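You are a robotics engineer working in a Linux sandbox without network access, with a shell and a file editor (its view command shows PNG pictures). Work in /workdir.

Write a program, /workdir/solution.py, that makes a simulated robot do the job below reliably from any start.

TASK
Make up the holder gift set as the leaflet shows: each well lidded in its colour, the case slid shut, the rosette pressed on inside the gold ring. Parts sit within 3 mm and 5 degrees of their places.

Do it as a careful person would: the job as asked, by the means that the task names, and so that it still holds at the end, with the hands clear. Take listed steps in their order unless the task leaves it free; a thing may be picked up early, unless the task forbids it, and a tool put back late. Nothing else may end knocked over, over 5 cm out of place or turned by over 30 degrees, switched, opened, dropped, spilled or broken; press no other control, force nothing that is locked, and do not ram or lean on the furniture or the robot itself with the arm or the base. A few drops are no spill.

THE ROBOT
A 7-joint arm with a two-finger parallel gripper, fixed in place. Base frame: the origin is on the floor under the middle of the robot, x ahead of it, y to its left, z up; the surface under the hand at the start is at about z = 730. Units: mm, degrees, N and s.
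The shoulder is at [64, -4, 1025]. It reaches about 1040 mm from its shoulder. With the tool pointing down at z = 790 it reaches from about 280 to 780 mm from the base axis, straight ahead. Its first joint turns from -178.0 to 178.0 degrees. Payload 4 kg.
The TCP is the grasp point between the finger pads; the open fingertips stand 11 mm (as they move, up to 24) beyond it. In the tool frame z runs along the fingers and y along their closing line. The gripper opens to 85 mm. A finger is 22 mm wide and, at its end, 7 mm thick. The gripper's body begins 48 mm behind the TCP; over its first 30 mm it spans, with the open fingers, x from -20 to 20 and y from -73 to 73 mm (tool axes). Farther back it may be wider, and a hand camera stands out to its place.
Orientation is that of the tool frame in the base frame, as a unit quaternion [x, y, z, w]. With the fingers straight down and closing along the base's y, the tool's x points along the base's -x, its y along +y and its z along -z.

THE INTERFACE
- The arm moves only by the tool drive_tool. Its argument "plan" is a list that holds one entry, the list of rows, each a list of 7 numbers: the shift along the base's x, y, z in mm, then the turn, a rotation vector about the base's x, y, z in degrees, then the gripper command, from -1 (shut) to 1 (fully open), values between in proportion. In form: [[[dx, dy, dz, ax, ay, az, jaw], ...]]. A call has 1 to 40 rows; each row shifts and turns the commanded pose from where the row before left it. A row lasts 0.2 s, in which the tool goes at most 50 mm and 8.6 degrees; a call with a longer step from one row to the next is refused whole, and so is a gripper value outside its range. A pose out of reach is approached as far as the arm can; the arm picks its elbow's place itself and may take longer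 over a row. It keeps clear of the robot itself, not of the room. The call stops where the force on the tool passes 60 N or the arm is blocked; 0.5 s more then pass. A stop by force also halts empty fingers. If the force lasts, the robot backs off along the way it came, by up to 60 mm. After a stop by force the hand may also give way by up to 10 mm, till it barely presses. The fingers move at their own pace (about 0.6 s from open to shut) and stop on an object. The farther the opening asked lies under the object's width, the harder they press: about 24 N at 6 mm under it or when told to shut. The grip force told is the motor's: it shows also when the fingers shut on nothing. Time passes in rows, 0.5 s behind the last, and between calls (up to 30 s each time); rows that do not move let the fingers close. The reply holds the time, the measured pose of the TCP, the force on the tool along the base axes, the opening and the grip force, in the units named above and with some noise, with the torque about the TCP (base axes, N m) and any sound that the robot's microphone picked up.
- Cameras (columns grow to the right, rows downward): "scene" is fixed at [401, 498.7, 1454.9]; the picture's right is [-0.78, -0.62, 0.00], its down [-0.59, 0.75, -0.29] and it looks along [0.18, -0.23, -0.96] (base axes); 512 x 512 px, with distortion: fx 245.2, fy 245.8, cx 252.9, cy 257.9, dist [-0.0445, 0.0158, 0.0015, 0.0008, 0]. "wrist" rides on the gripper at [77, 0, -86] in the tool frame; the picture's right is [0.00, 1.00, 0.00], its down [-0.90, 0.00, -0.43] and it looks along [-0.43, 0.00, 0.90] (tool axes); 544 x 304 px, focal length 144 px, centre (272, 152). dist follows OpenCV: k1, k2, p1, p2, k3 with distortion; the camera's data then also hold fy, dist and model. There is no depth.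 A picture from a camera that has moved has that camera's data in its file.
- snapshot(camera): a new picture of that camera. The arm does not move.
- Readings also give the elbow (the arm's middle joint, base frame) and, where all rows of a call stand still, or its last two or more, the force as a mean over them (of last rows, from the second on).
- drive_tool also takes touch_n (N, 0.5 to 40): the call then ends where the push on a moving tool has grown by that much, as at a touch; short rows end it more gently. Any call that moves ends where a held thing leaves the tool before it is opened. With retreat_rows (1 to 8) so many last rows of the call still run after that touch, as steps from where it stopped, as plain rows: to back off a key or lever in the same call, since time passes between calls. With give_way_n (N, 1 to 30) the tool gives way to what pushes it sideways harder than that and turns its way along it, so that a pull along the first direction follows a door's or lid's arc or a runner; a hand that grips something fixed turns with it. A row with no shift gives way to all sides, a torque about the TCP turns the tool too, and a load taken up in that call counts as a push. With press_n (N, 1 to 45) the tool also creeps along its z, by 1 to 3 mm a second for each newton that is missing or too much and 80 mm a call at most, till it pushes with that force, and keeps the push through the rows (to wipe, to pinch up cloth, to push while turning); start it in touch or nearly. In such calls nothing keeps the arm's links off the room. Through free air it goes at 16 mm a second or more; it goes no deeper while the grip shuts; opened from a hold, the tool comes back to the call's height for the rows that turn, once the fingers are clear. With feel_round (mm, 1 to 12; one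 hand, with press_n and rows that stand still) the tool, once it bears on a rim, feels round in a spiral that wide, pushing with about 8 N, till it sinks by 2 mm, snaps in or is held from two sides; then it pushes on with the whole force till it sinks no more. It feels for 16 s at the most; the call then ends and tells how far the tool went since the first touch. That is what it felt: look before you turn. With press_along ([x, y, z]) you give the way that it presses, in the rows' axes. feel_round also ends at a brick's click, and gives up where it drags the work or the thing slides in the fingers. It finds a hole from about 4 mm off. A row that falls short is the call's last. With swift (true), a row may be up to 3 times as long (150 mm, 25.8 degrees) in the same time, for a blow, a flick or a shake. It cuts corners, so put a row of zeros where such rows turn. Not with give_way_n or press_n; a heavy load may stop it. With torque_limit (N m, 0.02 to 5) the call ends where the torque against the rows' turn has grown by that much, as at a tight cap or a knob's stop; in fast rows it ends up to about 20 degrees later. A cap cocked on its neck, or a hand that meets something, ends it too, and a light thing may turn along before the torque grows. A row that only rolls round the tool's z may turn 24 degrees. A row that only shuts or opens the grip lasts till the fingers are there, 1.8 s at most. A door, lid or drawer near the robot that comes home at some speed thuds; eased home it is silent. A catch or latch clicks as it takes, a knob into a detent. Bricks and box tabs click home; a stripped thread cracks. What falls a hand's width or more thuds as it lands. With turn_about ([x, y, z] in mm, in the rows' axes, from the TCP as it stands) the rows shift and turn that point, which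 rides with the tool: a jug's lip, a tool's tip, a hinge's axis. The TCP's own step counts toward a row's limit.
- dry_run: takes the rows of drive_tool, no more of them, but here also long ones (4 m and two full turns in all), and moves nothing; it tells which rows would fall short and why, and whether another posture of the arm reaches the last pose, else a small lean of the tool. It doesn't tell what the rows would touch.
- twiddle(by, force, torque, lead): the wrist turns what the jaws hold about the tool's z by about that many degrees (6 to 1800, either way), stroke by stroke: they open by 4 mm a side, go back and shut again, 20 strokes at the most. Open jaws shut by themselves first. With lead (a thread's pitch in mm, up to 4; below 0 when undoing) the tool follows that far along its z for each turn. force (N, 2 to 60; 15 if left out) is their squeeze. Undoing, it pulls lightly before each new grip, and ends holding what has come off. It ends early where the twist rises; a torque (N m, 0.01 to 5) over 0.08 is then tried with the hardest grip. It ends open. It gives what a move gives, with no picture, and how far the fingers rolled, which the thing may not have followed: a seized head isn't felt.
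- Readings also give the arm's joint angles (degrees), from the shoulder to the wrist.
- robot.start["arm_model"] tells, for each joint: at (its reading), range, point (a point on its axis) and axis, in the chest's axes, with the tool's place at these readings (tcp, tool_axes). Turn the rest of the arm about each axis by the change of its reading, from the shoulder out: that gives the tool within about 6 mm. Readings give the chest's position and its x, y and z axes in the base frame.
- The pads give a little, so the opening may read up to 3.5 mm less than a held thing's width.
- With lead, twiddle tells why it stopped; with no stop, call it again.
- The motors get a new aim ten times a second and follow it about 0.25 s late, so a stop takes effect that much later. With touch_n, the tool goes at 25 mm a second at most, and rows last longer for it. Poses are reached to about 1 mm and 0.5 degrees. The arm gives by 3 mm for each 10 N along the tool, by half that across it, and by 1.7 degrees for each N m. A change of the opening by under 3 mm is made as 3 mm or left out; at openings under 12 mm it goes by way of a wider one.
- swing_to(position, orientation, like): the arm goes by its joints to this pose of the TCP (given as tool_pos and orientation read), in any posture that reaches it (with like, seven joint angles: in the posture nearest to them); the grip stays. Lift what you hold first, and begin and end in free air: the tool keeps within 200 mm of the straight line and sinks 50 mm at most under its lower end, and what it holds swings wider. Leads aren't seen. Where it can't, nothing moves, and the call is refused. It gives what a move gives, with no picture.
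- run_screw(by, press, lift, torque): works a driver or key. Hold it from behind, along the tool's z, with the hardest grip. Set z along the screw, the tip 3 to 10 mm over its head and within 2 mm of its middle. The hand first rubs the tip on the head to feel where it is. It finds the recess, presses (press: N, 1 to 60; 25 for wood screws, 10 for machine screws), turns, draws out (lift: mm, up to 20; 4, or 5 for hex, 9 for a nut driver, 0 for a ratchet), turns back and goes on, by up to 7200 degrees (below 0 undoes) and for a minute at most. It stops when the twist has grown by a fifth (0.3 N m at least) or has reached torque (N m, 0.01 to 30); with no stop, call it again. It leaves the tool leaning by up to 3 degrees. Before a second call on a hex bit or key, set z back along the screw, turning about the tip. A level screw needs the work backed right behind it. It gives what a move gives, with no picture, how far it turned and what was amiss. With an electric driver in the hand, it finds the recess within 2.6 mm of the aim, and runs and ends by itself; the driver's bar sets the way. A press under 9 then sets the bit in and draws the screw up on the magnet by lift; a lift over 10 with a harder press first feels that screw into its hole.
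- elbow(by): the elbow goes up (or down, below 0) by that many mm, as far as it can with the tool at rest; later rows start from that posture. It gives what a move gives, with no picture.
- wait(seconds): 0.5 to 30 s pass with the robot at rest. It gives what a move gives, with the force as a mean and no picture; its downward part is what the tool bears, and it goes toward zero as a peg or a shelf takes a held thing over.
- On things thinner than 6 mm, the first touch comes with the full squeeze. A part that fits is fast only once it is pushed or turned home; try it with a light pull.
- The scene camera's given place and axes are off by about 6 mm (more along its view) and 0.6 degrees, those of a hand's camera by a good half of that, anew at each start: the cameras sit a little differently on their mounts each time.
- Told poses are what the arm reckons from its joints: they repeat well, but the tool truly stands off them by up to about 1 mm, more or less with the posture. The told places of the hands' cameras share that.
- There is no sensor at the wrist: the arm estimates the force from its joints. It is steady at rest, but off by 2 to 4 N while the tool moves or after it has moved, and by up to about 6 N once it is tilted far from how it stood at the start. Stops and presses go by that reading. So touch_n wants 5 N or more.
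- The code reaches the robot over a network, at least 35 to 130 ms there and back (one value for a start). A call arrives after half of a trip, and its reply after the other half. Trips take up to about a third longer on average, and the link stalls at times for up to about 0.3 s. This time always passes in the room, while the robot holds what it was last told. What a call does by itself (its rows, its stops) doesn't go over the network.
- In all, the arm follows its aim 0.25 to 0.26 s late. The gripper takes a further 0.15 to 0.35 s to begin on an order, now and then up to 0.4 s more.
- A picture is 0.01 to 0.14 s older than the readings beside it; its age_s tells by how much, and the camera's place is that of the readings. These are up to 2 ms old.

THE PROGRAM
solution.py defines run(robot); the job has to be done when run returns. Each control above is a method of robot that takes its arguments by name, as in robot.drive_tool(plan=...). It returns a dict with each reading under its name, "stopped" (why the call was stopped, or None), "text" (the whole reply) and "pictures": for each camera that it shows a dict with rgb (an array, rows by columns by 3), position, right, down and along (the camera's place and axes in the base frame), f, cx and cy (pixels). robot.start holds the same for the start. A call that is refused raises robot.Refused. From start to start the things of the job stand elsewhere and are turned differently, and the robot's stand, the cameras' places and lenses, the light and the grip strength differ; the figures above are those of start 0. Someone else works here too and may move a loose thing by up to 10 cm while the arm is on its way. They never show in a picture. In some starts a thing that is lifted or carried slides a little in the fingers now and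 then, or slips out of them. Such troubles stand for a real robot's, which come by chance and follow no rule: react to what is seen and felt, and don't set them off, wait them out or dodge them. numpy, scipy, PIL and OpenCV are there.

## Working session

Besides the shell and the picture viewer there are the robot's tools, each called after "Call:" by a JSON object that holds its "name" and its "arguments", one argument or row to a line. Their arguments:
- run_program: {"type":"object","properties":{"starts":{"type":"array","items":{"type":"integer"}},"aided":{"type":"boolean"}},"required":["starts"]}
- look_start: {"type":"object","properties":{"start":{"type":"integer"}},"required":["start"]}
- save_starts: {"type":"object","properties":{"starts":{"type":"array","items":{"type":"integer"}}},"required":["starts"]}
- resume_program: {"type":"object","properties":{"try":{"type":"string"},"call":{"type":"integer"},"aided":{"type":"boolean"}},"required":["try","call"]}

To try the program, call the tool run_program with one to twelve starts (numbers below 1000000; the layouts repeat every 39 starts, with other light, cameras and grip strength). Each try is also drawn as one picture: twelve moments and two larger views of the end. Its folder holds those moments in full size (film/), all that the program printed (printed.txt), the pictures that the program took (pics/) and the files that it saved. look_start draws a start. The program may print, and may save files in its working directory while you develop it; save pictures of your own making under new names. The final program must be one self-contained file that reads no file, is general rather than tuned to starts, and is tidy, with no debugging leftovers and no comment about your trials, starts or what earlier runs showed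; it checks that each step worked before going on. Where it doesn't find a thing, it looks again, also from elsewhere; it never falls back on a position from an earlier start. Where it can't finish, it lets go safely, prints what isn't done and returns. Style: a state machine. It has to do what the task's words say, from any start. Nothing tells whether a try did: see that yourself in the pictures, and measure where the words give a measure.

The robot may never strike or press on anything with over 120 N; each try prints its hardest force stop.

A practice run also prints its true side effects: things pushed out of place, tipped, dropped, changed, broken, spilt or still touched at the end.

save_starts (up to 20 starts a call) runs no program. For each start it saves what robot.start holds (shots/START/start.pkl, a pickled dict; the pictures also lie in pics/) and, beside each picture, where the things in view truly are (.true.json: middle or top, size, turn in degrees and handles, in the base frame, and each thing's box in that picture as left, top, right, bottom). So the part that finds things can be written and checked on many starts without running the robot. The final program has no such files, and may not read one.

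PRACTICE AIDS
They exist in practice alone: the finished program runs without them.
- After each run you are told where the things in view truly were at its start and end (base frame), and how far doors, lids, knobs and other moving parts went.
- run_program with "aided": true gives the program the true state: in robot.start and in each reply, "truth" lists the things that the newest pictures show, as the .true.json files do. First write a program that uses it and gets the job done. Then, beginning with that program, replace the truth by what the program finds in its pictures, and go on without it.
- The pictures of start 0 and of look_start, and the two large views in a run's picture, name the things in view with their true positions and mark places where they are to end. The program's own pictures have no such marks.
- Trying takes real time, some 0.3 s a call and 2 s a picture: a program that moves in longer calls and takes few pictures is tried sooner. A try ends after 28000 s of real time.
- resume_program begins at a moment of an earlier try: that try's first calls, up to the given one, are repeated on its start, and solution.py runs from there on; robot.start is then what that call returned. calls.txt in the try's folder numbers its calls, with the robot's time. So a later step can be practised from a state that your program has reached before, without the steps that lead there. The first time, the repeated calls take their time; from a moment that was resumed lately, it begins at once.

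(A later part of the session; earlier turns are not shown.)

```bash
cd /workdir && cat src/f_find.py src/g_plan.py
```

```text
# ---------------------------------------------------------------- finding things

def fretwork(cell):
    """How the cover's plate looks from above, roughly."""
    xs, ys = (np.arange(-int(half / cell), int(half / cell) + 1) * cell for half in (102, 48))
    points = np.array([(x, y, 0) for y in ys for x in xs])
    holes = sum(np.exp(-(((petal.inverse()(points) - (6.5, 0, 0)) / (4.5, 2.6, 1)) ** 2).sum(1)) for petal in PETALS)
    return -holes.reshape(len(ys), len(xs)).astype(np.float32)


FRETWORK_CELL = 1.5
FRETWORK = fretwork(FRETWORK_CELL)


def match_fretwork(view, cover, slack):
    """The cover, slid in its own plane by up to `slack` to where the fretwork agrees best; scored by that."""
    image, clear, steps = view.plan(cover.pose, 102 + slack, FRETWORK_CELL)
    measure = image @ np.float32((0.8, 0.2, -0.7))
    margin = (len(steps) - len(FRETWORK)) // 2 - int(slack / FRETWORK_CELL)
    weight = clear.astype(np.float32)
    mean = cv2.GaussianBlur(measure * weight, (0, 0), 14) / (cv2.GaussianBlur(weight, (0, 0), 14) + 1e-3)
    scores = cv2.matchTemplate(((measure - mean) * weight)[margin:-margin], FRETWORK, cv2.TM_CCOEFF_NORMED)
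    _, score, _, where = cv2.minMaxLoc(scores)
    shift = (where - (np.array(scores.shape[::-1]) - 1) / 2) * FRETWORK_CELL
    return Thing(COVER, cover.pose.nudged([*shift, 0, 0, 0, 0]), score)


def settle_cover(cover, view, blockers):
    """Fit a roughly known cover: by its rim, then by its fretwork, which also scores it."""
    cover = refine(cover, [view], (15, 15, 6, 4, 4, 5), (7, 5, 4, 3), blockers, COVER.face)
    cover = match_fretwork(view, cover, 24)
    if cover.score > 0.12:
        cover = refine(cover, [view], (4, 4, 5, 3, 3, 2), (3, 2, 2, 1.5), blockers)
    return match_fretwork(view, cover, 0)


def lip_evidence(view, cover, blockers):
    """How well the rim, and the redder wood of the lip, agree with the cover lying this way round."""
    colours = view.colours(cover.pose([(LIP[0] + 5, y, LIP[2]) for y in range(-45, 46, 10)]), blockers)
    reddish = (colours[:, 1] < 0.72 * colours[:, 0]).sum() - 0.5 * len(colours)
    return reddish / 20 + refine(cover, [view], (0.1, 0, 0, 0, 0, 0), (2,), blockers, COVER.face).score


def find_covers(view, centre, radius, blockers):
    guesses = search(view, COVER, centre, radius, COVER.rest, 4.0, 5, 0.4, blockers)
    guesses += [guess.turned(180) for guess in guesses]
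    best = max((settle_cover(guess, view, blockers) for guess in guesses), key=lambda cover: cover.score, default=None)
    if best is None or best.score < 0.5 or best.pose.tilt > 20 or abs(best.pose.p[2] - COVER.rest) > 22:
        return []
    return [max((best, best.turned(180)), key=lambda cover: lip_evidence(view, cover, blockers))]


def rings(radii, z):
    return np.concatenate([Outline.ring((0, 0, z), radius, 1, BRIGHT, 20).point for radius in radii])


def shades(colours):
    """Hue (-180 to 180), saturation and value."""
    hsv = cv2.cvtColor(np.maximum(colours, 0).reshape(1, -1, 3), cv2.COLOR_RGB2HSV).reshape(colours.shape)
    return wrap(hsv[..., 0]), hsv[..., 1], hsv[..., 2]


def bare(colours):
    _, saturation, value = shades(colours)
    return (saturation < 0.15) & (value > 0.55) & (value < 1.2)


def stands_on_table(view, thing, radius, blockers):
    """Tells a thing from a printed picture of it."""
    colours = view.colours(thing.pose(rings((radius, radius + 6), 0)), blockers + thing.solids)
    return len(colours) >= 8 and bare(colours).mean() > 0.4


def round_kind(view, pose, blockers):
    """Which of the round things has the colours seen at this pose."""
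    points = pose(rings((10, 13, 16), DISC))
    colours = view.colours(points, blockers)
    if len(colours) < 20:
        return None
    hue, saturation, value = shades(colours)
    roughness = np.median(np.abs(np.diff(value)) / np.maximum(value[1:] + value[:-1], 0.01) * 2)
    hue, saturation, value = np.median([hue, saturation, value], axis=1)
    if -18 < hue < 12 and saturation > 0.4 and value > 0.6:
        return LIDS["red"]
    if 105 < hue < 165 and saturation > 0.24:
        return LIDS["green"]
    if 39 < hue < 62 and saturation > 0.5 and roughness < 0.075 and value > 0.8:
        return LIDS["yellow"]
    if 35.5 < hue < 50 and saturation > 0.45 and roughness > 0.085:
        return ROSETTE
    return None


def find_lids(view, centre, radius, blockers):
    lids = []
    for kind in LIDS.values():
        for guess in search(view, kind, centre, radius, TABLE, 2.0, 12, 0.55, blockers):
            lid = refine(guess, [view], (5, 5, 0, 0, 0, 0), (3, 2, 2), blockers)
            if lid.score > 0.55 and round_kind(view, lid.pose, blockers + lid.solids[:1]) is kind:
                lids.append(lid)
    return [lid for lid in lids if stands_on_table(view, lid, 32, blockers)]


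def centre_rosette(view, rosette):
    """Move the pose to the middle of the patch that differs in colour from what the rosette stands on."""
    pose = rosette.pose
    for _ in range(3):
        image, _, steps = view.plan(pose.shifted(Z * 7), 26, 0.5)
        x, y = np.meshgrid(steps, steps)
        distance = np.hypot(x, y)
        tone = image / np.maximum(image.sum(2, keepdims=True), 0.05)
        contrast = np.linalg.norm(tone - np.median(tone[(distance > 24) & (distance < 26)], axis=0), axis=2)
        patch = (distance < 13) | (distance < 25.5) & (contrast > 0.5 * np.median(contrast[distance < 17]))
        pose = pose.nudged([x[patch].mean(), y[patch].mean(), 0, 0, 0, 0])
    return Thing(ROSETTE, pose, rosette.score)


def find_rosettes(view, centre, radius, blockers):
    guesses = search(view, ROSETTE, centre, radius, TABLE, 2.0, 12, 0.6, blockers)
    return [centre_rosette(view, guess) for guess in guesses
            if round_kind(view, guess.pose, blockers) is ROSETTE and stands_on_table(view, guess, 32, blockers)]


def find_blocks(view, centre, radius, blockers):
    blocks = [refine(guess, [view], (5, 5, 0, 0, 0, 5), (3, 2, 2), blockers)
              for guess in search(view, BLOCK, centre, radius, TABLE, 2.0, 6, 0.55, blockers)]
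    return [block for block in blocks if block.score > 0.87 and stands_on_table(view, block, 58, blockers)]


def find_case(view):
    guesses = search(view, CASE, view.camera.p, 450, TABLE, 3.5, 3, 0.4)
    cases = [refine(guess, [view], (15, 15, 8, 0, 0, 5), (5, 4, 3, 2, 2)) for guess in guesses]
    for case in sorted(cases, key=lambda case: -case.score):
        felt = view.colours(case.pose([(x, y, FELT) for x in (-35, 35) for y in range(-40, 41, 8)]), case.solids)
        if case.score > 0.45 and len(felt) >= 6 and np.mean(felt[:, 1] < 0.45 * felt[:, 0]) > 0.7:
            return Thing(CASE, case.pose.levelled(TABLE))
    return None


def find_leaflets(view, bench, blockers):
    """Sheets that stand behind the case and face the robot."""
    leaflets = []
    for guess in search(view, LEAFLET, view.camera.p, 650, TABLE, 6.0, 14, 0.6, blockers):
        local = bench.inverse() @ guess.pose
        paper = view.colours(guess.pose(SHEET([(x, 15, 0) for x in range(-200, 201, 10)])))
        table = view.colours(guess.pose([(x, -10, 0) for x in range(-200, 201, 10)]))
        if (abs(local.yaw) < 25 and CASE_SIZE[1] < local.p[1] < 350 and min(len(paper), len(table)) >= 10
                and bare(table).mean() > 0.5 and np.median(paper.min(1)) > 1.15 * np.median(table)):
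            leaflets.append(refine(guess, [view], (40, 8, 0, 0, 0, 4), (8, 6, 4, 3, 2), blockers))
    return [leaflet for leaflet in leaflets if leaflet.score > 0.55]


def find_edge(view, bench):
    """The bench's frame, moved toward the robot as far as the clearest step from table to floor."""
    image, clear, steps = view.plan(bench, 450, 3.0)
    slope = np.gradient(cv2.GaussianBlur(image.mean(2), (0, 0), 1.0), axis=0)
    steepness = [np.median(row[seen]) if seen.sum() > 60 and y < -CASE_SIZE[1] - 30 else 0 for row, seen, y in zip(slope, clear, steps)]
    return bench @ Pose(Y * steps[np.argmax(steepness)])


def distinct(things, apart):
    """Of things that lie closer than `apart`, only the best."""
    kept = []
    for thing in sorted(things, key=lambda thing: -thing.score):
        if all(gap(thing.pose.p, other.pose.p) > apart for other in kept):
            kept.append(thing)
    return kept


FINDERS = {BLOCK: find_blocks, COVER: find_covers, ROSETTE: find_rosettes, **dict.fromkeys(LIDS.values(), find_lids)}


# ---------------------------------------------------------------- grips

class Handle:
    """How a kind of thing is taken: the openings to use, and the hand's possible poses in the thing's frame."""

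    def __init__(self, width, gape, release):
        self.width, self.gape, self.release = width, gape, release
        self.holds = []

    def add(self, spot, yaw, pitch, lean=0, cost=0.0):
        """The middle between the fingertips comes over `spot`, and their lowest corner to its height."""
        axes = hand_axes(yaw, pitch, lean)
        rise = 11 * abs(axes[2, 0]) + (self.width / 2 + 7.5) * abs(axes[2, 1])
        hold = Pose(np.add(spot, Z * rise) - axes[:, 2] * fingertip(self.width), axes)
        self.holds.append((cost + abs(pitch) + 4 * abs(lean), hold))


def make_handles():
    block, lid, cover, rosette = Handle(45, 62, 52), Handle(14, 30, 24), Handle(11.6, 28, 24), Handle(37, 52, 48)
    for pitch in range(0, 41, 5):
        for yaw in range(0, 360, 15):
            lid.add(turn(Z * yaw)[:, 0] * pitch / 4.5 + Z * 12.5, yaw, pitch)
        for yaw in (0, 180):
            block.add(Z * (21 - pitch / 6), yaw, pitch)
            for lean in (-20, -10, 10, 20):
                block.add(Z * (16 - abs(lean) / 2), yaw, pitch, lean)
        for side, back, lean in itertools.product((-1, 1), (0, 15, 30), (-20, -10, 0, 10, 20)):
            cover.add(((LIP[0] + COVER_ENDS[1]) / 2, -side * back, 1.5), side * 90, pitch, lean, back / 2)

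    # The rosette's flanks slope too much to be pinched.  So the hand leans, with one pad flat on a flank and
    # the other reaching down past the opposite rim, which has to overhang the table's edge.
    for yaw, side in ((0, 1), (180, -1)):
        axes = hand_axes(yaw, 0, side * 18)
        reach = (0, -side * rosette.width / 2, 4.5 - fingertip(rosette.width))
        rosette.holds.append((0.0, Pose(-Y * ROSETTE_SIZE[0] + axes @ reach, axes)))
    return {BLOCK: block, COVER: cover, ROSETTE: rosette, **dict.fromkeys(LIDS.values(), lid)}


HANDLES = make_handles()
FORK, FORK_LEAD = 28.0, 25.0       # the opening with which the rosette is pushed, and how far ahead of the TCP it then lies
INSET = 12.0                       # of the rosette's middle from the table's edge, when it is taken


@functools.lru_cache(maxsize=None)
def hand_points(opening):
    return np.concatenate([link.lattice(14) for link in fingers(opening)] + [part.lattice(30) for part in HAND_BODY])


def strain(hand):
    """A cost for how awkward a pose is for the arm."""
    inner = gap(hand(Z * -WRIST_TO_TCP), SHOULDER)
    if stretch(hand) > REACH or abs(roll_of(hand)) > MAX_ROLL or inner < 200:
        return np.inf
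    return 0.08 * abs(roll_of(hand)) + 0.5 * max(stretch(hand) - (REACH - 20), 0) + 2 * max(240 - inner, 0)


def crowding(hand, opening, solids):
    """A cost for how near the hand comes to the solids."""
    points = hand(hand_points(opening))
    gaps = np.array([solid.distance(points).min() for solid in solids
                     if solid.distance(hand.p[None])[0] < 200] + [np.inf])
    return np.inf if gaps.min() < 0 else 0.6 * (np.maximum(10 - gaps, 0) ** 2).sum()


def cheapest(options, extra):
    """Of (cost, value) pairs, the one with the lowest cost + extra(value); extra is never negative."""
    best = (np.inf, None)
    for cost, value in sorted(options, key=lambda option: option[0]):
        if cost >= best[0]:
            break
        best = min(best, (cost + extra(value), value), key=lambda option: option[0])
    return best


def plan_put(kind, hold, goals, solids):
    """(cost, goal): the best of the goal poses for a thing that is held so."""
    return cheapest([(strain(goal @ hold) + strain(goal.shifted(Z * 25) @ hold), goal) for goal in goals],
                    lambda goal: crowding(goal @ hold, HANDLES[kind].release, solids))


def access(hand, kind, solids):
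    """A cost for how narrow the last part of the way to a grip is."""
    return sum(crowding(hand @ Pose(Z * -back), HANDLES[kind].gape, solids) for back in (0, 20))


def plan_take(thing, solids, onward=lambda hold: 0.0):
    """(cost, hold): the best way to take the thing; onward(hold) is the cost of what is to follow."""
    def extra(hold):
        cost = access(thing.pose @ hold, thing.kind, solids)
        return cost + onward(hold) if cost < np.inf else cost

    return cheapest([(cost + strain(thing.pose @ hold), hold) for cost, hold in HANDLES[thing.kind].holds], extra)


def plan_rest(part, hold, later_holds, bench, solids):
    """(cost, pose): where on the bare table to put a held part down, so that one of the later holds can take it."""
    kind = part.kind
    footprint = np.concatenate([solid.lattice(25) for solid in kind.solids])
    options = []
    for x, y, yaw in itertools.product(range(-350, 351, 50), range(-230, 101, 30), range(0, 360, 30)):
        pose = bench.frame @ flat(x, y, -footprint[:, 2].min(), yaw)
        room = bench.room(pose(footprint)).min()
        if room > 8:
            cost = strain(pose @ hold) + 0.03 * gap(pose.p, part.pose.p) + max(30 - room, 0)
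            options += [(cost + more + strain(pose @ later), (pose, later)) for more, later in later_holds]
    cost, best = cheapest(options, lambda option: sum(access(option[0] @ grip, kind, solids) for grip in (hold, option[1])))
    return cost, best and best[0]


def plan_shove(start, end, solids):
    """(cost, (from, to)): hand poses with which the parted fingertips push the rosette from start to end."""
    way = (end - start) / gap(end, start)
    options = []
    for back, pitch, lean in itertools.product((0, 180), range(-40, 41, 5), (-8, 0, 8)):
        axes = hand_axes(heading(way) + back, pitch, lean)
        rise = 2.5 + 11 * abs(axes[2, 0]) + (FORK / 2 + 7.5) * abs(axes[2, 1])
        hands = [Pose(spot - way * lead + Z * rise - axes[:, 2] * fingertip(FORK), axes)
                 for spot, lead in ((start, FORK_LEAD + 16 + abs(pitch) / 4), (end, FORK_LEAD))]
        options.append((abs(pitch) + 4 * abs(lean) + sum(map(strain, hands)), hands))
    return cheapest(options, lambda hands: sum(crowding(hands[0].shifted(share * (hands[1].p - hands[0].p)), FORK, solids)
                                               for share in np.linspace(0, 1, 5)))


def plan_herding(rosette, bench, solids):
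    """Hand poses for the next push on the best way to a spot on the table's edge where the rosette can be taken."""
    def toll(a, b):
        points = np.linspace(a, b, 2 + int(gap(a, b) / 10))[1:]
        walls = np.min([solid.distance(points + Z * 6) for solid in solids], axis=0)
        room = np.where(np.linalg.norm(points - start, axis=1) < 50, walls, np.minimum(bench.room(points), walls))
        return 0.0 if gap(a, b) < 1 else 60 + gap(a, b) + 3 * np.maximum(45 - room, 0).sum() + 1000 * (walls < 22).sum()

    start = rosette.pose.p
    x, y, _ = bench.edge.inverse()(start)
    bends = [start] + [start + turn(Z * angle) @ (X * length) for angle in range(0, 360, 30) for length in (70, 150)]
    bends = [(toll(start, bend), bend) for bend in bends if bend is start or bench.edge.inverse()(bend)[1] > 40]
    routes = []
    for along in x + np.arange(-360, 361, 40):
        spot = bench.edge @ flat(along, INSET, 0)
        grip = plan_take(Thing(ROSETTE, spot), solids)[0] + 20 * max(60 - bench.room(spot(Y * 20)), 0)
        if along == x and y > INSET:
            routes.append((grip + toll(start, spot.p), spot.p))
        gate = spot(Y * 45)
        if gap(gate, start) > 20:
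            routes += [(grip + cost + toll(bend, gate) + toll(gate, spot.p), gate if bend is start else bend) for cost, bend in bends]

    for cost, end in sorted(routes, key=lambda route: route[0])[:60]:
        if gap(start, end) > 240:
            end = start + (end - start) * 180 / gap(start, end)
        hands = plan_shove(start, end, solids)[1]
        if cost < np.inf and hands:
            return hands
    return None


def camera_over(spot, yaw, pitch=0.0):
    """A hand pose that has the camera at the spot, tipped further if the arm is too short."""
    while True:
        axes = hand_axes(yaw, pitch)
        hand = Pose(spot - axes @ CAMERA.p, axes)
        if stretch(hand) < REACH or pitch > 40:
            return within_reach(hand)
        pitch += 3


# ---------------------------------------------------------------- the table

class Bench:
    """What is known of the table.  Its frame lies under the case, with y away from the robot."""

    CELL, SPAN = 5.0, 600.0

    def __init__(self, case):
        self.case = case
        self.frame = case.pose if abs(wrap(case.pose.yaw + 90 - bearing(case.pose.p))) < 90 else case.turned(180).pose
        self.loose, self.leaflets = [], []
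        self.edge = self.clearance = None

    @property
    def bulk(self):
        return [CASE_BULK.placed(self.case.pose)]

    def solids(self, but=None):
        stops = Box.between((-CASE_SIZE[0] - 13, -CASE_SIZE[1] - 13, 0), (CASE_SIZE[0] + 13, CASE_SIZE[1] + 13, 12))
        things = [self.case, *self.leaflets, *self.loose]
        return [stops.placed(self.case.pose)] + [solid for thing in things if thing is not but for solid in thing.solids]

    def chart(self, views):
        """Note the leaflets, the front edge and the bare table that the views show."""
        free = False
        for view in views:
            self.leaflets = distinct(self.leaflets + find_leaflets(view, self.frame, self.bulk), 300)
            image, clear, steps = view.plan(self.frame, self.SPAN, self.CELL, self.bulk)
            free = free | clear & bare(image)
        edge = np.median([self.frame.inverse()(find_edge(view, self.frame).p)[1] for view in views])
        self.edge = self.frame @ Pose(Y * edge)
        free = cv2.medianBlur(free.astype(np.uint8), 3)
        free[steps < edge + 10] = 1
        self.clearance = self.CELL * cv2.distanceTransform(free, cv2.DIST_L2, 3)

    def room(self, points):
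        """How far it is from the points to anything that stands on the table; nothing for points off the table."""
        cells = ((self.frame.inverse()(points)[..., :2] + self.SPAN) / self.CELL).round().astype(int)
        columns, rows = np.clip(cells, 0, len(self.clearance) - 1).T
        return self.clearance[rows, columns] * (self.edge.inverse()(points)[..., 1] > 10)

    def update(self, view, centre, radius, kinds):
        """Replace what is remembered of these kinds around a spot by what the view shows."""
        found = [thing for finder in dict.fromkeys(FINDERS[kind] for kind in kinds)
                 for thing in finder(view, centre, radius, self.bulk)]
        found = distinct([thing for thing in found if abs(self.frame.inverse()(thing.pose.p)[0]) < self.SPAN - 40], 28)

        def outdated(old):
            if any(gap(old.pose.p, new.pose.p) < 28 or old.kind is new.kind is COVER for new in found):
                return True
            in_view = view.sees(old.pose(old.kind.face.point), self.bulk).mean() > 0.9
            return old.kind in kinds and gap(old.pose.p, centre) < radius - 10 and in_view

        self.loose = [thing for thing in self.loose if not outdated(thing)] + found
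        return found

    def forget(self, thing):
        self.loose = [other for other in self.loose if other is not thing]
```

```bash
cd /workdir && sed -n 1,330p src/h_job.py
```

```text
# ---------------------------------------------------------------- the job

FAR_ROW, NEAR_ROW = ("red", "yellow", "green"), ("yellow", "green", "red")     # from the closed end, as in the leaflet
TRAVEL = TABLE + 135.0
SHUT = flat(0, 0, SILL + 0.5 + PLATE)         # the cover, in the case's frame
MOUTH = SHUT @ Pose((243.0, 0.0, 2.4))        # the cover in front of the grooves, which flare there
LOOKOUTS = ((280, -110), (0, -110), (-280, -110), (-220, 40), (0, 50), (220, 40), (-400, -60), (400, -60), (-150, -200), (120, -200))


class Step:
    """One part that has to go to one place, which is given in the case's frame."""

    def __init__(self, name, kind, place, base=None):
        self.name, self.kind, self.place, self.base = name, kind, place, base
        self.result = None
        self.tries = 0


def leaflet_steps():
    blocks = [Step(f"block in pocket {k + 1}", BLOCK, flat(x, 0, FLOOR, 90)) for k, x in enumerate(POCKETS)]
    lids = [Step(f"{colour} lid on the {row} well of block {k + 1}", LIDS[colour],
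                 flat(POCKETS[k], y, FLOOR + BLOCK_SIZE[2] - PLUG), blocks[k])
            for row, y, colours in (("far", WELL, FAR_ROW), ("near", -WELL, NEAR_ROW)) for k, colour in enumerate(colours)]
    cover = Step("case slid shut", COVER, SHUT)
    return blocks + lids + [cover, Step("rosette pressed on", ROSETTE, SHUT, cover)]


class GiveUp(Exception):
    """The job can't be finished."""


class Lost(Exception):
    """The part has left the fingers."""


class Job:
    """The state machine.  Each state is a method that does its work and returns the next state."""

    def __init__(self, robot):
        self.robot, self.arm, self.eye = robot, Arm(robot), Eye()
        self.steps = leaflet_steps()
        self.bench = self.step = self.target = self.goal = None
        self.hold = None              # the hand's pose in the frame of the part
        self.laden = False

    def run(self):
        state = self.find_case
        while state:
            note("==", state.__name__)  # DEV
            try:
                state = state()
            except Lost:
                state = self.recover
            except (GiveUp, self.robot.Refused) as trouble:
                print("Stopped:", trouble)
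                state = None if state == self.finish else self.finish
        for step in self.steps:
            if not step.result:
                print("Not done:", step.name)

    # ---- moving and looking

    def look(self, margin=4):
        picture = self.robot.snapshot(camera="wrist")["pictures"]["wrist"]
        view = View(picture, self.eye, self.arm.opening, margin)
        self.arm.pose = view.hand
        return view

    def check_grip(self):
        if self.laden and (self.arm.opening < HANDLES[self.step.kind].width - 5 or self.arm.squeeze < 1):
            self.laden = False
            raise Lost

    def go(self, *goals, **options):
        """A move through free air, which has to end at the last goal with the load still in the fingers."""
        for _ in range(3):
            arrived = self.arm.move(*goals, **options)
            self.check_grip()
            if arrived:
                return
            goals = goals[int(np.argmin([np.linalg.norm(goal.p - self.arm.pose.p) for goal in goals])):]
        raise GiveUp("the arm is blocked")

    def rise(self, height):
        self.go(within_reach(self.arm.pose.shifted(Z * height)), step=max(8.0, height / 5))

    def travel(self, goal, height=TRAVEL):
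        """Up, across and down; from and to the back of the table by way of the case's line."""
        def lifted(pose):
            return within_reach(pose.shifted(Z * max(height - pose.p[2], 0)))

        def drawn_in(pose, limit):
            return pose.shifted(-frame.R[:, 1] * max(frame.inverse()(pose.p)[1] - limit, 0))

        frame, ends = self.bench.frame, [lifted(self.arm.pose), lifted(goal)]
        if self.laden and self.step.kind is COVER and abs(wrap(ends[1].yaw - ends[0].yaw)) > 20:
            pivot = drawn_in(ends[0], -190)          # the long cover turns far from the leaflet
            between = [pivot, within_reach(Pose(pivot.p, goal.R))]
        else:
            between = [drawn_in(end, 20) for end in ends] if gap(ends[0].p, ends[1].p) > 80 else []
        way = [ends[0], *between, ends[1]]
        way = [pose for pose, last in zip(way, [self.arm.pose] + way) if np.abs(pose.p - last.p).max() > 2 or pose.yaw != last.yaw]
        self.go(*way, goal)

    def look_from(self, x, y, height, pitch=0.0):
        """A picture with the camera over a spot of the bench."""
        frame = self.bench.frame
        self.travel(camera_over(frame((x, y, height)), frame.yaw + 90, pitch))
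        return self.look()

    def look_at(self, point, height):
        """A picture from as nearly above the point as the arm and the leaflets allow."""
        x, y, _ = self.bench.frame.inverse()(point)
        for back in range(0, 200, 25):
            hand = camera_over(self.bench.frame((x, max(y, -170) - back, height)), self.bench.frame.yaw + 90)
            if crowding(hand, FULL_OPENING, self.solids()) == 0:
                break
        self.travel(hand, min(TRAVEL, hand.p[2]))
        return self.look()

    def settle(self, hand, precision=0.6):
        """Come to a pose closely: turning leaves the hand a little off, so the rest is made up by shifting."""
        self.go(hand, step=6, spin=2)
        if np.linalg.norm(hand.p - self.arm.pose.p) > precision:
            self.arm.shift(hand.p - self.arm.pose.p)

    def lower(self, depth, force=7):
        """Down until the hand or its load bears on something."""
        self.arm.shift(Z * -depth, 1.0, touch_n=force)

    def let_go(self):
        self.laden = False
        self.arm.grip(HANDLES[self.step.kind].release)
        self.rise(28)

    # ---- what is known

    def placed(self, but=None):
        return [solid for step in self.steps if step.result and step is not but for solid in step.result.solids]

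    def solids(self, but=None):
        return self.bench.solids(but) + self.placed()

    def place_of(self, step):
        """Where the step's part belongs, given how the part below it has come to lie."""
        place = self.bench.case.pose @ step.place
        if step.base and step.base.result:
            ideal, actual = self.bench.case.pose @ step.base.place, step.base.result.pose
            actual = flat(*actual.p[:2], ideal.p[2], ideal.yaw + wrap(actual.yaw - ideal.yaw, 180))
            place = actual @ ideal.inverse() @ place
        return place

    def goals(self):
        """The poses at which the carried part may arrive."""
        kind, place = self.step.kind, self.place_of(self.step)
        if kind is COVER:
            return [self.bench.case.pose @ MOUTH]
        if kind is ROSETTE:       # tipped, so that its far rim lands together with the lower fingertip
            return [place @ flat(0, 0, 2.7, yaw + 22.5) @ Pose(R=turn(X * -8)) for yaw in range(0, 360, 45)]
        return [place @ flat(0, 0, 0, yaw) for yaw in range(0, 360, kind.period or 15)]

    def plan(self, thing):
        solids, goals = self.solids(thing), self.goals()
        return plan_take(thing, solids, lambda hold: min(plan_put(thing.kind, hold, goals, solids)[0], 400))

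    def case_shift(self, views, blockers):
        """How the case shows in these views, relative to where it is known to be."""
        known = self.bench.case
        seen = refine(known, views, (1.5, 1.5, 0.7, 0, 0, 0.4), (3, 2, 2), blockers)
        note("  case", seen.score, *describe(known.pose, known.pose, seen.pose))  # DEV
        return seen.pose @ known.pose.inverse() if seen.score > 0.3 else Pose()

    def held(self, view):
        """The part as it lies in the fingers, which may have squared it up or let it slide."""
        kind = self.step.kind
        pads = view.hand @ Pose(Z * (fingertip(HANDLES[kind].width) - 6))
        known = pads.inverse() @ view.hand @ self.hold.inverse()
        upright = known.R[:, 2]
        squared = np.cross(Y, upright) * np.degrees(np.arcsin(upright[1])) / np.hypot(upright[0], upright[2])
        changes = [Pose()] + [Pose(known.R[:, 2] * -sag, turn(Y * swing) @ turn(squared)) for sag, swing in SLIPS]
        best = Thing(kind, pads @ known, 0.0)
        for number, change in enumerate(changes):
            if number > 1 and best.score > GOOD_HOLD[kind]:
                break
            part = Thing(kind, pads @ change @ known)
            if kind is COVER:
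                part = refine(part, [view], (2, 0.7, 2, 3, 3, 1.5), (7, 5, 4), outline=COVER.face, pivot=pads)
            part = refine(part, [view], (3, 0.7, 2, 1.5, 4, 1.5), (3, 2, 2, 1.5) if kind is COVER else (5, 4, 3, 2, 2), pivot=pads)
            if part.score > max(best.score + 0.03, 0.6 * GOOD_HOLD[kind]):
                best = part
        note("  held", kind.name, best.score, number, *describe(pads, pads @ known, best.pose), self.arm.opening, *truth(best))  # DEV
        self.hold = best.pose.inverse() @ view.hand
        return best

    # ---- states: getting to know the table

    def find_case(self):
        arm = self.arm
        self.rise(max(0, 1040 - arm.pose.p[2]))
        middle = float(np.clip(bearing(arm.pose.p), 25, 45))
        for sweep in (0, -30, 30, -60, 60, -90, 90):
            arm.unwind(Pose(SHOULDER + turn(Z * (middle + sweep)) @ (470, 0, 0), hand_axes(middle + sweep, 15)))
            view = self.look()
            case = find_case(view)
            if case:
                self.eye.grey = view.grey
                self.bench = Bench(case)
                return self.calibrate
        raise GiveUp("the case is not to be seen")

    def calibrate(self):
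        frame, views = self.bench.frame, []
        for spot, yaw, pitch in (((0, -70, 190), 90, 20), ((-40, -50, 140), 10, 0), ((50, -70, 150), 170, 0), ((0, -40, 125), 90, 12)):
            self.travel(within_reach(frame @ Pose(spot, hand_axes(yaw, pitch))), TABLE + 125)
            views.append(self.look())
        case, mount = max((calibrate(self.bench.case.turned(yaw), views) for yaw in (0, 180)), key=lambda fit: fit[0].score)
        note("case", case.pose.p.round(2).tolist(), case.pose.yaw, case.score, mount.round(3).tolist(), *truth(case))  # DEV
        if case.score < 0.45:
            raise GiveUp("the case doesn't look as it should")
        self.eye.mount, self.bench = mount, Bench(case)
        return self.survey

    def survey(self):
        self.arm.set_jaws(FULL_OPENING)
        views = [self.look_from(x, y, 370, 15) for x, y in LOOKOUTS[:3]]
        self.bench.chart(views)
        wanted = {step.kind for step in self.steps if not step.result}
        for view in views:
            self.bench.update(view, view.camera.p, 330, wanted)
        note("edge", self.bench.frame.inverse()(self.bench.edge.p)[1], [(t.kind.name, *self.bench.frame.inverse()(t.pose.p)[:2].round().tolist()) for t in self.bench.loose + self.bench.leaflets])  # DEV
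        return self.choose

    def choose(self):
        step = next((step for step in self.steps if not step.result), None)
        if step is None:
            return self.finish
        fresh, self.step = step is not self.step, step
        if fresh and step.kind is COVER:
            return self.survey
        step.tries += 1
        if step.tries > 14:
            raise GiveUp(f"no success with: {step.name}")
        things = [thing for thing in self.bench.loose if thing.kind is step.kind]
        if not things:
            return self.hunt
        if step.kind is ROSETTE:
            self.target = max(things, key=lambda thing: thing.score)
            return self.herd
        self.target = min(things, key=lambda thing: self.plan(thing)[0])
        return self.approach

    def hunt(self):
        """Look for the missing part from one spot after another, the nearest first."""
        here = self.bench.frame.inverse()(self.arm.pose.p)
        self.arm.set_jaws(FULL_OPENING)
        for x, y in sorted(LOOKOUTS, key=lambda spot: gap(here[:2], np.array(spot))):
            view = self.look_from(x, y, 290)
            if any(thing.kind is self.step.kind for thing in self.bench.update(view, view.camera.p, 280, [self.step.kind])):
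                return self.choose
        raise GiveUp(f"no {self.step.kind.name} is to be seen")

    def recover(self):
        """The part has slipped out: see where it has come to lie."""
        lost = self.arm.pose @ self.hold.inverse()
        note("  LOST at", self.bench.frame.inverse()(lost.p))  # DEV
        self.arm.grip(HANDLES[self.step.kind].release)
        self.rise(28)
        self.arm.set_jaws(FULL_OPENING)
        view = self.look_at(lost.p, 260)
        note("  lies", *truth(Thing(self.step.kind, lost)))  # DEV
        self.bench.update(view, lost.p, 200, {step.kind for step in self.steps if not step.result})
        return self.choose

    # ---- states: taking a part

    def sight_target(self, view):
        """Find the target again.  True if it still lies about where it was."""
        kind, old = self.step.kind, self.target
        found = [thing for thing in self.bench.update(view, old.pose.p, 130, [kind]) if thing.kind is kind]
        if not found:
            self.bench.forget(old)
            return False
        seen = self.target = min(found, key=lambda thing: gap(thing.pose.p, old.pose.p))
        if kind is BLOCK and abs(wrap(seen.pose.yaw - old.pose.yaw)) > 90:
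            seen.pose = seen.turned(180).pose
        note("  seen", kind.name, seen.score, self.bench.frame.inverse()(seen.pose.p), *truth(seen))  # DEV
        return gap(seen.pose.p, old.pose.p) < 10 and (kind is ROSETTE or abs(wrap(seen.pose.yaw - old.pose.yaw)) < 7)

    def approach(self):
        kind = self.step.kind
        cost, self.hold = self.plan(self.target)
        if self.hold is None:
            raise GiveUp(f"the {kind.name} lies where the fingers can't get at it")
        self.arm.set_jaws(HANDLES[kind].gape)
        self.travel(within_reach(self.target.pose @ self.hold @ Pose(Z * -70)))
        note(self.step.name, "cost", cost, "tip", 180 - self.hold.tilt, "lean", float(np.degrees(np.arcsin(self.hold.R[2, 1]))), "roll", roll_of(self.arm.pose))  # DEV
        return self.grasp if self.sight_target(self.look()) else self.choose

    def grasp(self):
        arm, handle = self.arm, HANDLES[self.step.kind]
        hand = self.target.pose @ self.hold
        self.go(hand @ Pose(Z * -32), step=20)
        arm.move(hand, step=5, touch_n=9)
        miss = np.linalg.norm(arm.pose.p - hand.p)
        note("  down", arm.pose.p - hand.p, arm.force)  # DEV
        if miss < 5:
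            self.hold = self.target.pose.inverse() @ arm.pose
            arm.grip(0)
            note("  grip", arm.opening, arm.squeeze, arm.force)  # DEV
            if -3.5 < arm.opening - handle.width < 7:
                self.bench.forget(self.target)
                self.laden = True
                return self.carry
            arm.grip(handle.gape)
        self.go(within_reach(hand @ Pose(Z * -70)), step=15)
        self.sight_target(self.look())
        return self.choose

    def carry(self):
        kind = self.step.kind
        self.rise(120 if kind is COVER else 25)
        part = self.held(self.look(1))
        _, self.goal = plan_put(kind, self.hold, self.goals(), self.solids())
        if self.goal is None or (kind is COVER and abs(self.hold.R[2, 1]) > 0.1):
            self.target = part
            return self.rest
        if kind is COVER:
            self.travel(self.goal.nudged([25, 0, 0, 0, 0, 0]) @ self.hold, TABLE + 160)
```

```bash
cd /workdir && sed -n 330,600p src/h_job.py; cat dev.py build.py tr.py dv.py
```

```text
            self.travel(self.goal.nudged([25, 0, 0, 0, 0, 0]) @ self.hold, TABLE + 160)
            return self.insert
        self.travel(within_reach(self.goal.shifted(Z * 20) @ self.hold))
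        return self.seat

    def rest(self):
        """Put the part down on the table, to take it again in a way that suits its place."""
        kind, solids, goals = self.step.kind, self.solids(), self.goals()
        later = sorted(((cost + plan_put(kind, hold, goals, solids)[0], hold) for cost, hold in HANDLES[kind].holds
                        if abs(hold.R[2, 1]) < 0.01), key=lambda option: option[0])[:4]
        _, pose = plan_rest(self.target, self.hold, later, self.bench, solids)
        if pose is None:
            raise GiveUp(f"there is no room to take the {kind.name} anew")
        note("  rest at", self.bench.frame.inverse()(pose.p), pose.yaw - self.bench.frame.yaw)  # DEV
        self.travel(within_reach(pose.shifted(Z * 20) @ self.hold), TABLE + 160)
        self.held(self.look(1))
        self.go(pose.shifted(Z * 10) @ self.hold, step=8, spin=3)
        self.lower(16)
        self.let_go()
        self.bench.loose.append(Thing(kind, pose))
        return self.choose

    # ---- states: blocks and lids

    def seat(self):
        arm = self.arm
        view = self.look(1)
        part = self.held(view)
        for solid in part.solids:
            view.block_out(solid, 3)
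        hand = self.case_shift([view], self.placed()) @ self.goal @ self.hold
        self.settle(hand.shifted(Z * 10))
        self.lower(14, 8)
        note("  touch", arm.pose.p - hand.p, arm.force)  # DEV
        if arm.pose.p[2] - hand.p[2] > 2.5:
            arm.press(9, 3, feel_round=4)
            note("  FELT", arm.pose.p - hand.p, arm.force)  # DEV
        self.let_go()
        return self.inspect

    def inspect(self):
        """Check from two sides that the part sits in its place."""
        step, place = self.step, self.place_of(self.step)
        x = self.bench.frame.inverse()(place.p)[0]
        self.arm.set_jaws(60)
        views = [self.look_from(x + side, 20, 215) for side in (-40, 40)]
        shift = self.case_shift(views, self.placed())
        part = refine(Thing(step.kind, shift @ place), views, (3, 3, 3, 4, 4, 3 if step.kind.period else 0), (5, 4, 3, 2, 2),
                      self.bench.case.solids + self.placed())
        part.pose = shift.inverse() @ part.pose
        off = place.inverse() @ part.pose
        note("  result", part.score, off.p, turn_of(off.R), *truth(part))  # DEV
        if part.score > 0.55 and np.abs(off.p).max() < 3 and np.abs(turn_of(off.R)).max() < 4.5:
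            step.result = part
            return self.choose
        raise GiveUp("NOT SEATED")

    # ---- states: the cover

    def insert(self):
        """Feed the cover's front edge into the grooves; if it meets wood, try again a little to the side."""
        arm, case = self.arm, self.bench.case.pose
        front = np.array([COVER_ENDS[0], 0, 0])
        self.held(self.look(1))
        for side, up in ((0, 0), (0, 1.8), (0, -1.8), (2, 0), (-2, 0), (2, 1.8), (-2, 1.8), (2, -1.8), (-2, -1.8), (0, 3.6), (0, -3.6)):
            goal = case @ Pose((0, side, up)) @ MOUTH
            self.go(goal @ self.hold, step=8, spin=2)
            for _ in range(3):
                miss = goal(front) - self.held(self.look(1)).pose(front)
                note("  front", case.R.T @ miss)  # DEV
                if np.abs((case.R.T @ miss)[1:]).max() < 0.7:
                    break
                arm.shift(miss)
            entered = arm.shift(case.R @ (X * -24), 1.5, touch_n=6)
            note("  entered", entered, arm.force)  # DEV
            self.check_grip()
            if entered:
                return self.slide
            arm.shift(case.R @ (X * 10), 4)
        raise GiveUp("the cover doesn't go into its grooves")

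    def slide(self):
        """Run the cover in until the grooves carry it."""
        arm, case = self.arm, self.bench.case.pose
        lip = np.array([LIP[0], 0, 0])
        for _ in range(4):
            at = case.inverse()(self.held(self.look(1)).pose(lip))
            note("  lip", at, arm.force)  # DEV
            arm.shift(case.R @ (0, np.clip(-at[1], -2, 2), np.clip(SHUT.p[2] + 0.5 - at[2], -3, 3)), 1)
            through = arm.shift(case.R @ (X * (LIP[0] + 100 - at[0])), 4, touch_n=10)
            self.check_grip()
            if through:
                break
        self.laden = False
        arm.grip(HANDLES[COVER].release)
        arm.shift(Z * 2)
        return self.shut

    def shut(self):
        """With the jaws open around the lip, push the cover home; then look whether it is."""
        arm, case = self.arm, self.bench.case.pose
        way = case.inverse()((arm.pose @ self.hold.inverse()).p)[0]
        if arm.shift(case.R @ (X * -way), 5, touch_n=10):
            arm.shift(case.R @ (X * -14), 1.5, touch_n=10)
        note("  home", case.inverse()((arm.pose @ self.hold.inverse()).p), arm.force)  # DEV
        arm.shift(case.R @ (X * 5))
        self.rise(30)
        arm.set_jaws(60)
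        view = self.look_from(0, 10, 250)
        shift = self.case_shift([view], [solid.placed(case @ SHUT) for solid in COVER.solids])
        cover = refine(Thing(COVER, shift @ case @ SHUT), [view], (4, 1, 1, 0.3, 0.3, 0.5), (4, 3, 2, 2), self.bench.case.solids)
        cover = match_fretwork(view, cover, 0)
        cover.pose = shift.inverse() @ cover.pose
        off = (case @ SHUT).inverse() @ cover.pose
        note("  result", cover.score, off.p, turn_of(off.R), *truth(cover))  # DEV
        if cover.score > 0.4 and np.abs(off.p).max() < 2:
            self.step.result = cover
            return self.choose
        raise GiveUp("NOT SHUT")

    # ---- states: the rosette

    def herd(self):
        """Push the rosette one stretch nearer to the table's edge, or go on to take it there."""
        arm, bench = self.arm, self.bench
        arm.set_jaws(60)
        view = self.look_at(self.target.pose.p, 190)
        if not self.sight_target(view):
            return self.choose
        along, inset, _ = bench.edge.inverse()(self.target.pose.p)
        if inset < 130:
            edge = refine(Thing(EDGE, bench.edge @ Pose(X * along)), [view], (0, 5, 0, 0, 0, 1), (5, 4, 3, 2), self.target.solids)
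            note("  edge", edge.score, *describe(bench.edge @ Pose(X * along), bench.edge @ Pose(X * along), edge.pose))  # DEV
            bench.edge = edge.pose if edge.score > 0.5 else bench.edge
            along, inset, _ = bench.edge.inverse()(self.target.pose.p)
        note("  inset", inset)  # DEV
        if inset < INSET + 3.5:
            self.target.pose = bench.edge @ flat(along, inset, 0)
            self.hold = self.plan(self.target)[1]
            if self.hold:
                return self.pinch
        hands = plan_herding(self.target, bench, bench.solids(self.target))
        if hands is None:
            raise GiveUp("the rosette can't be brought to the table's edge")
        way = hands[1].p - hands[0].p
        note("  push", bench.frame.R.T @ way, "tip", 180 - hands[0].tilt)  # DEV
        arm.set_jaws(FORK)
        self.travel(within_reach(hands[0].shifted(Z * 32)), TABLE + 100)
        if arm.move(hands[0], step=5, touch_n=5):
            arm.shift(way, 6, touch_n=8)
            self.target.pose = self.target.pose.shifted(way * (1 - 16 / np.linalg.norm(way)))
            arm.shift(way * -8 / np.linalg.norm(way))
        self.rise(30)
        return self.choose

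    def pinch(self):
        """Take the overhanging rosette, closing by steps until the squeeze is just enough."""
        arm, handle = self.arm, HANDLES[ROSETTE]
        hand = self.target.pose @ self.hold
        arm.set_jaws(handle.gape)
        self.travel(hand @ Pose(Z * -36), TABLE + 90)
        self.settle(hand @ Pose(Z * -30))
        if arm.shift(hand.p - arm.pose.p, 4, touch_n=5):
            asked = 44.5
            while asked > handle.width - 5:
                arm.grip(asked)
                note("  squeeze", asked, arm.opening, arm.squeeze)  # DEV
                if arm.squeeze > 2.6:
                    self.hold = self.target.pose.inverse() @ arm.pose
                    self.bench.forget(self.target)
                    self.laden = True
                    return self.stick
                if arm.squeeze > 1:
                    more = (3.6 - arm.squeeze) / 1.2
                    arm.grip(asked + 3.2)
                    asked -= more
                else:
                    asked -= 3.2
        arm.grip(handle.gape)
        self.go(hand @ Pose(Z * -40), step=8)
        return self.choose

    def stick(self):
        arm = self.arm
        self.rise(14)
        _, goal = plan_put(ROSETTE, self.hold, self.goals(), self.bench.solids())
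        self.go(arm.pose.shifted(self.bench.frame.R[:, 1] * 50), step=15)
        self.travel(goal.shifted(Z * 20) @ self.hold, TABLE + 115)
        view = self.look(1)
        note("  over", *truth(Thing(ROSETTE, view.hand @ self.hold.inverse())))  # DEV
        hand = goal @ self.hold
        self.settle(hand.shifted(Z * 7))
        self.lower(11, 5)
        note("  touch", arm.pose.p - hand.p, arm.force)  # DEV
        self.let_go()
        return self.press

    def press(self):
        arm, place = self.arm, self.place_of(self.step)
        arm.set_jaws(60)
        view = self.look_at(place.p, 215)
        rosette = centre_rosette(view, Thing(ROSETTE, place))
        note("  result", place.inverse()(rosette.pose.p), *truth(rosette), "| place", *truth(Thing(ROSETTE, place)))  # DEV
        arm.set_jaws(0)
        axes = arm.pose.R
        top = Pose(place(Z * ROSETTE_SIZE[1]) + Z * 11 * abs(axes[2, 0]) - axes[:, 2] * fingertip(0), axes)
        self.travel(top.shifted(Z * 15), TABLE + 125)
        self.settle(top.shifted(Z * 3))
        arm.press(12, 18)
        note("  pressed", arm.pose.p - top.p, arm.force)  # DEV
        self.rise(25)
        arm.set_jaws(60)
        view = self.look_at(place.p, 215)
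        rosette = centre_rosette(view, Thing(ROSETTE, place))
        note("  result", place.inverse()(rosette.pose.p), *truth(rosette), "| place", *truth(Thing(ROSETTE, place)))  # DEV
        self.step.result = rosette
        return self.choose

    def finish(self):
        """Leave nothing in the fingers, and the hand well above the table."""
        if self.laden:
            self.arm.shift(Z * (TABLE - self.arm.pose.p[2]), 5, touch_n=6)
            self.let_go()
        self.rise(max(0, TABLE + 220 - self.arm.pose.p[2]))


SLIPS = [(0, 0), (4, 0), (0, 9), (0, -9), (4, 9), (4, -9), (8, 0)]
GOOD_HOLD = {BLOCK: 0.75, COVER: 0.62, **dict.fromkeys(LIDS.values(), 0.35)}


def run(robot):
    Job(robot).run()

# ---- dev wrapper
import pickle as _pk
np.set_printoptions(suppress=True,precision=1,linewidth=200)
class _Rec:
    def __init__(s, r): s.r=r; s.start=r.start; s.Refused=r.Refused; s.log=[('start',{},r.start)]
    def __getattr__(s, n):
        def f(**kw):
            out=getattr(s.r,n)(**kw); s.log.append((n,kw,out))
            if out.get('stopped') and 'changed by as much' not in out['stopped']: note('   STOP',out['stopped'][:110])
            for l in out['text'].split('\n'):
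                if l.startswith('sound') or 'heard' in l: note('   SOUND',l[:100])
            return out
        return f
_notes=[]
def note(*a):
    _notes.append(f"[{len(REC.log)-1}] "+' '.join(f'{x:.2f}' if isinstance(x,float) else str(x) for x in a))
def describe(pivot, old, new):
    rel = pivot.inverse() @ new @ old.inverse() @ pivot
    return rel.p, turn_of(rel.R)
def truth(thing):
    key={'block':'block','cover':'sliding','rosette':'rosette','case':'case'}.get(thing.kind.name,'knobbed')
    mid={'block':(0,0,16.3),'cover':(4.6,0,5.5),'rosette':(0,0,10.5),'case':(0,0,36.5)}.get(thing.kind.name,(0,0,12.8))
    c=thing.pose(mid); ts=[t for t in (REC.log[-1][2].get('truth') or []) if key in t['name']]
    if not ts: return ()
    t=min(ts,key=lambda t:np.linalg.norm(c-t['centre']))
    return 'ERR',turn(Z*45)@(c-t['centre']),'yaw %.1f'%wrap(thing.pose.yaw-t['yaw'],thing.kind.period or 1e-9),'tilt',t['tilt']
_run=run
def run(robot):
    global REC
    REC=_Rec(robot)
    try: _run(REC)
    finally:
        _pk.dump(REC.log,open('log.pkl','wb')); open('notes.txt','w').write('\n'.join(_notes)+'\n')
import sys,glob,re
parts=''.join(open(f).read() for f in sorted(glob.glob('src/*.py')))
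extra=[open(f).read() for f in sys.argv[1:]]
clean=''.join(l for l in parts.splitlines(True) if not l.rstrip().endswith('# DEV'))
open('solution.py','w').write(''.join([parts]+extra) if extra else clean)
open('sol.py','w').write(parts+'\ndef note(*a): pass\ndef describe(*a): return ()\ndef truth(*a): return ()\n')
import sys
from dv import *
from sol import *
np.set_printoptions(suppress=True,precision=1,linewidth=200)
def show(run,a,b,key):
    L=log(run)
    c=[t for n,k,o in L for t in (o.get('truth') or []) if 'case' in t['name']][0]
    I=flat(*c['centre'][:2],730,-45).inverse()
    for i in range(a,min(b+1,len(L))):
        n,k,o=L[i]
        s=f'{i} {n[:5]} '
        if 'tool_pos' in o:
            p=I(o['tool_pos']); s+=f"{p} op {o['gripper_width']} g {o['grasp_force']} F {I.R@o['wrist_force']} {(o['stopped'] or '')[:45]} n={len(k['plan'][0]) if 'plan' in k else ''}"
        ts=[t for t in (o.get('truth') or []) if key in t['name']]
        if ts:
            t=min(ts,key=lambda t:np.linalg.norm(I(t['centre'])-p)); s+=f" | {I(t['centre'])} yaw {t['yaw']+45:.0f} tilt {t['tilt']} {t['foot_top_z']}"
        print(s)
if __name__=='__main__': show(sys.argv[1],int(sys.argv[2]),int(sys.argv[3]),sys.argv[4])
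import pickle,cv2,numpy as np,glob,json
def log(run): return pickle.load(open(f'runs/{run}/log.pkl','rb'))
def pics(run): return [o['pictures']['wrist'] for n,k,o in log(run) if n=='snapshot']
def grid(ims,cols,out='view/v.png',sc=1,label=True):
    ims=[cv2.resize(i,None,fx=sc,fy=sc,interpolation=cv2.INTER_CUBIC if sc>1 else cv2.INTER_AREA) for i in ims]
    h=max(i.shape[0] for i in ims);w=max(i.shape[1] for i in ims)
    ims=[np.pad(i,((0,h-i.shape[0]),(0,w-i.shape[1]),(0,0))) for i in ims]
    if label:
        for k,i in enumerate(ims): cv2.putText(i,str(label[k] if label is not True else k),(3,16),0,.55,(0,255,255),2)
    while len(ims)%cols: ims.append(ims[0]*0)
    cv2.imwrite(out,np.vstack([np.hstack(ims[i:i+cols]) for i in range(0,len(ims),cols)])[...,::-1])
```

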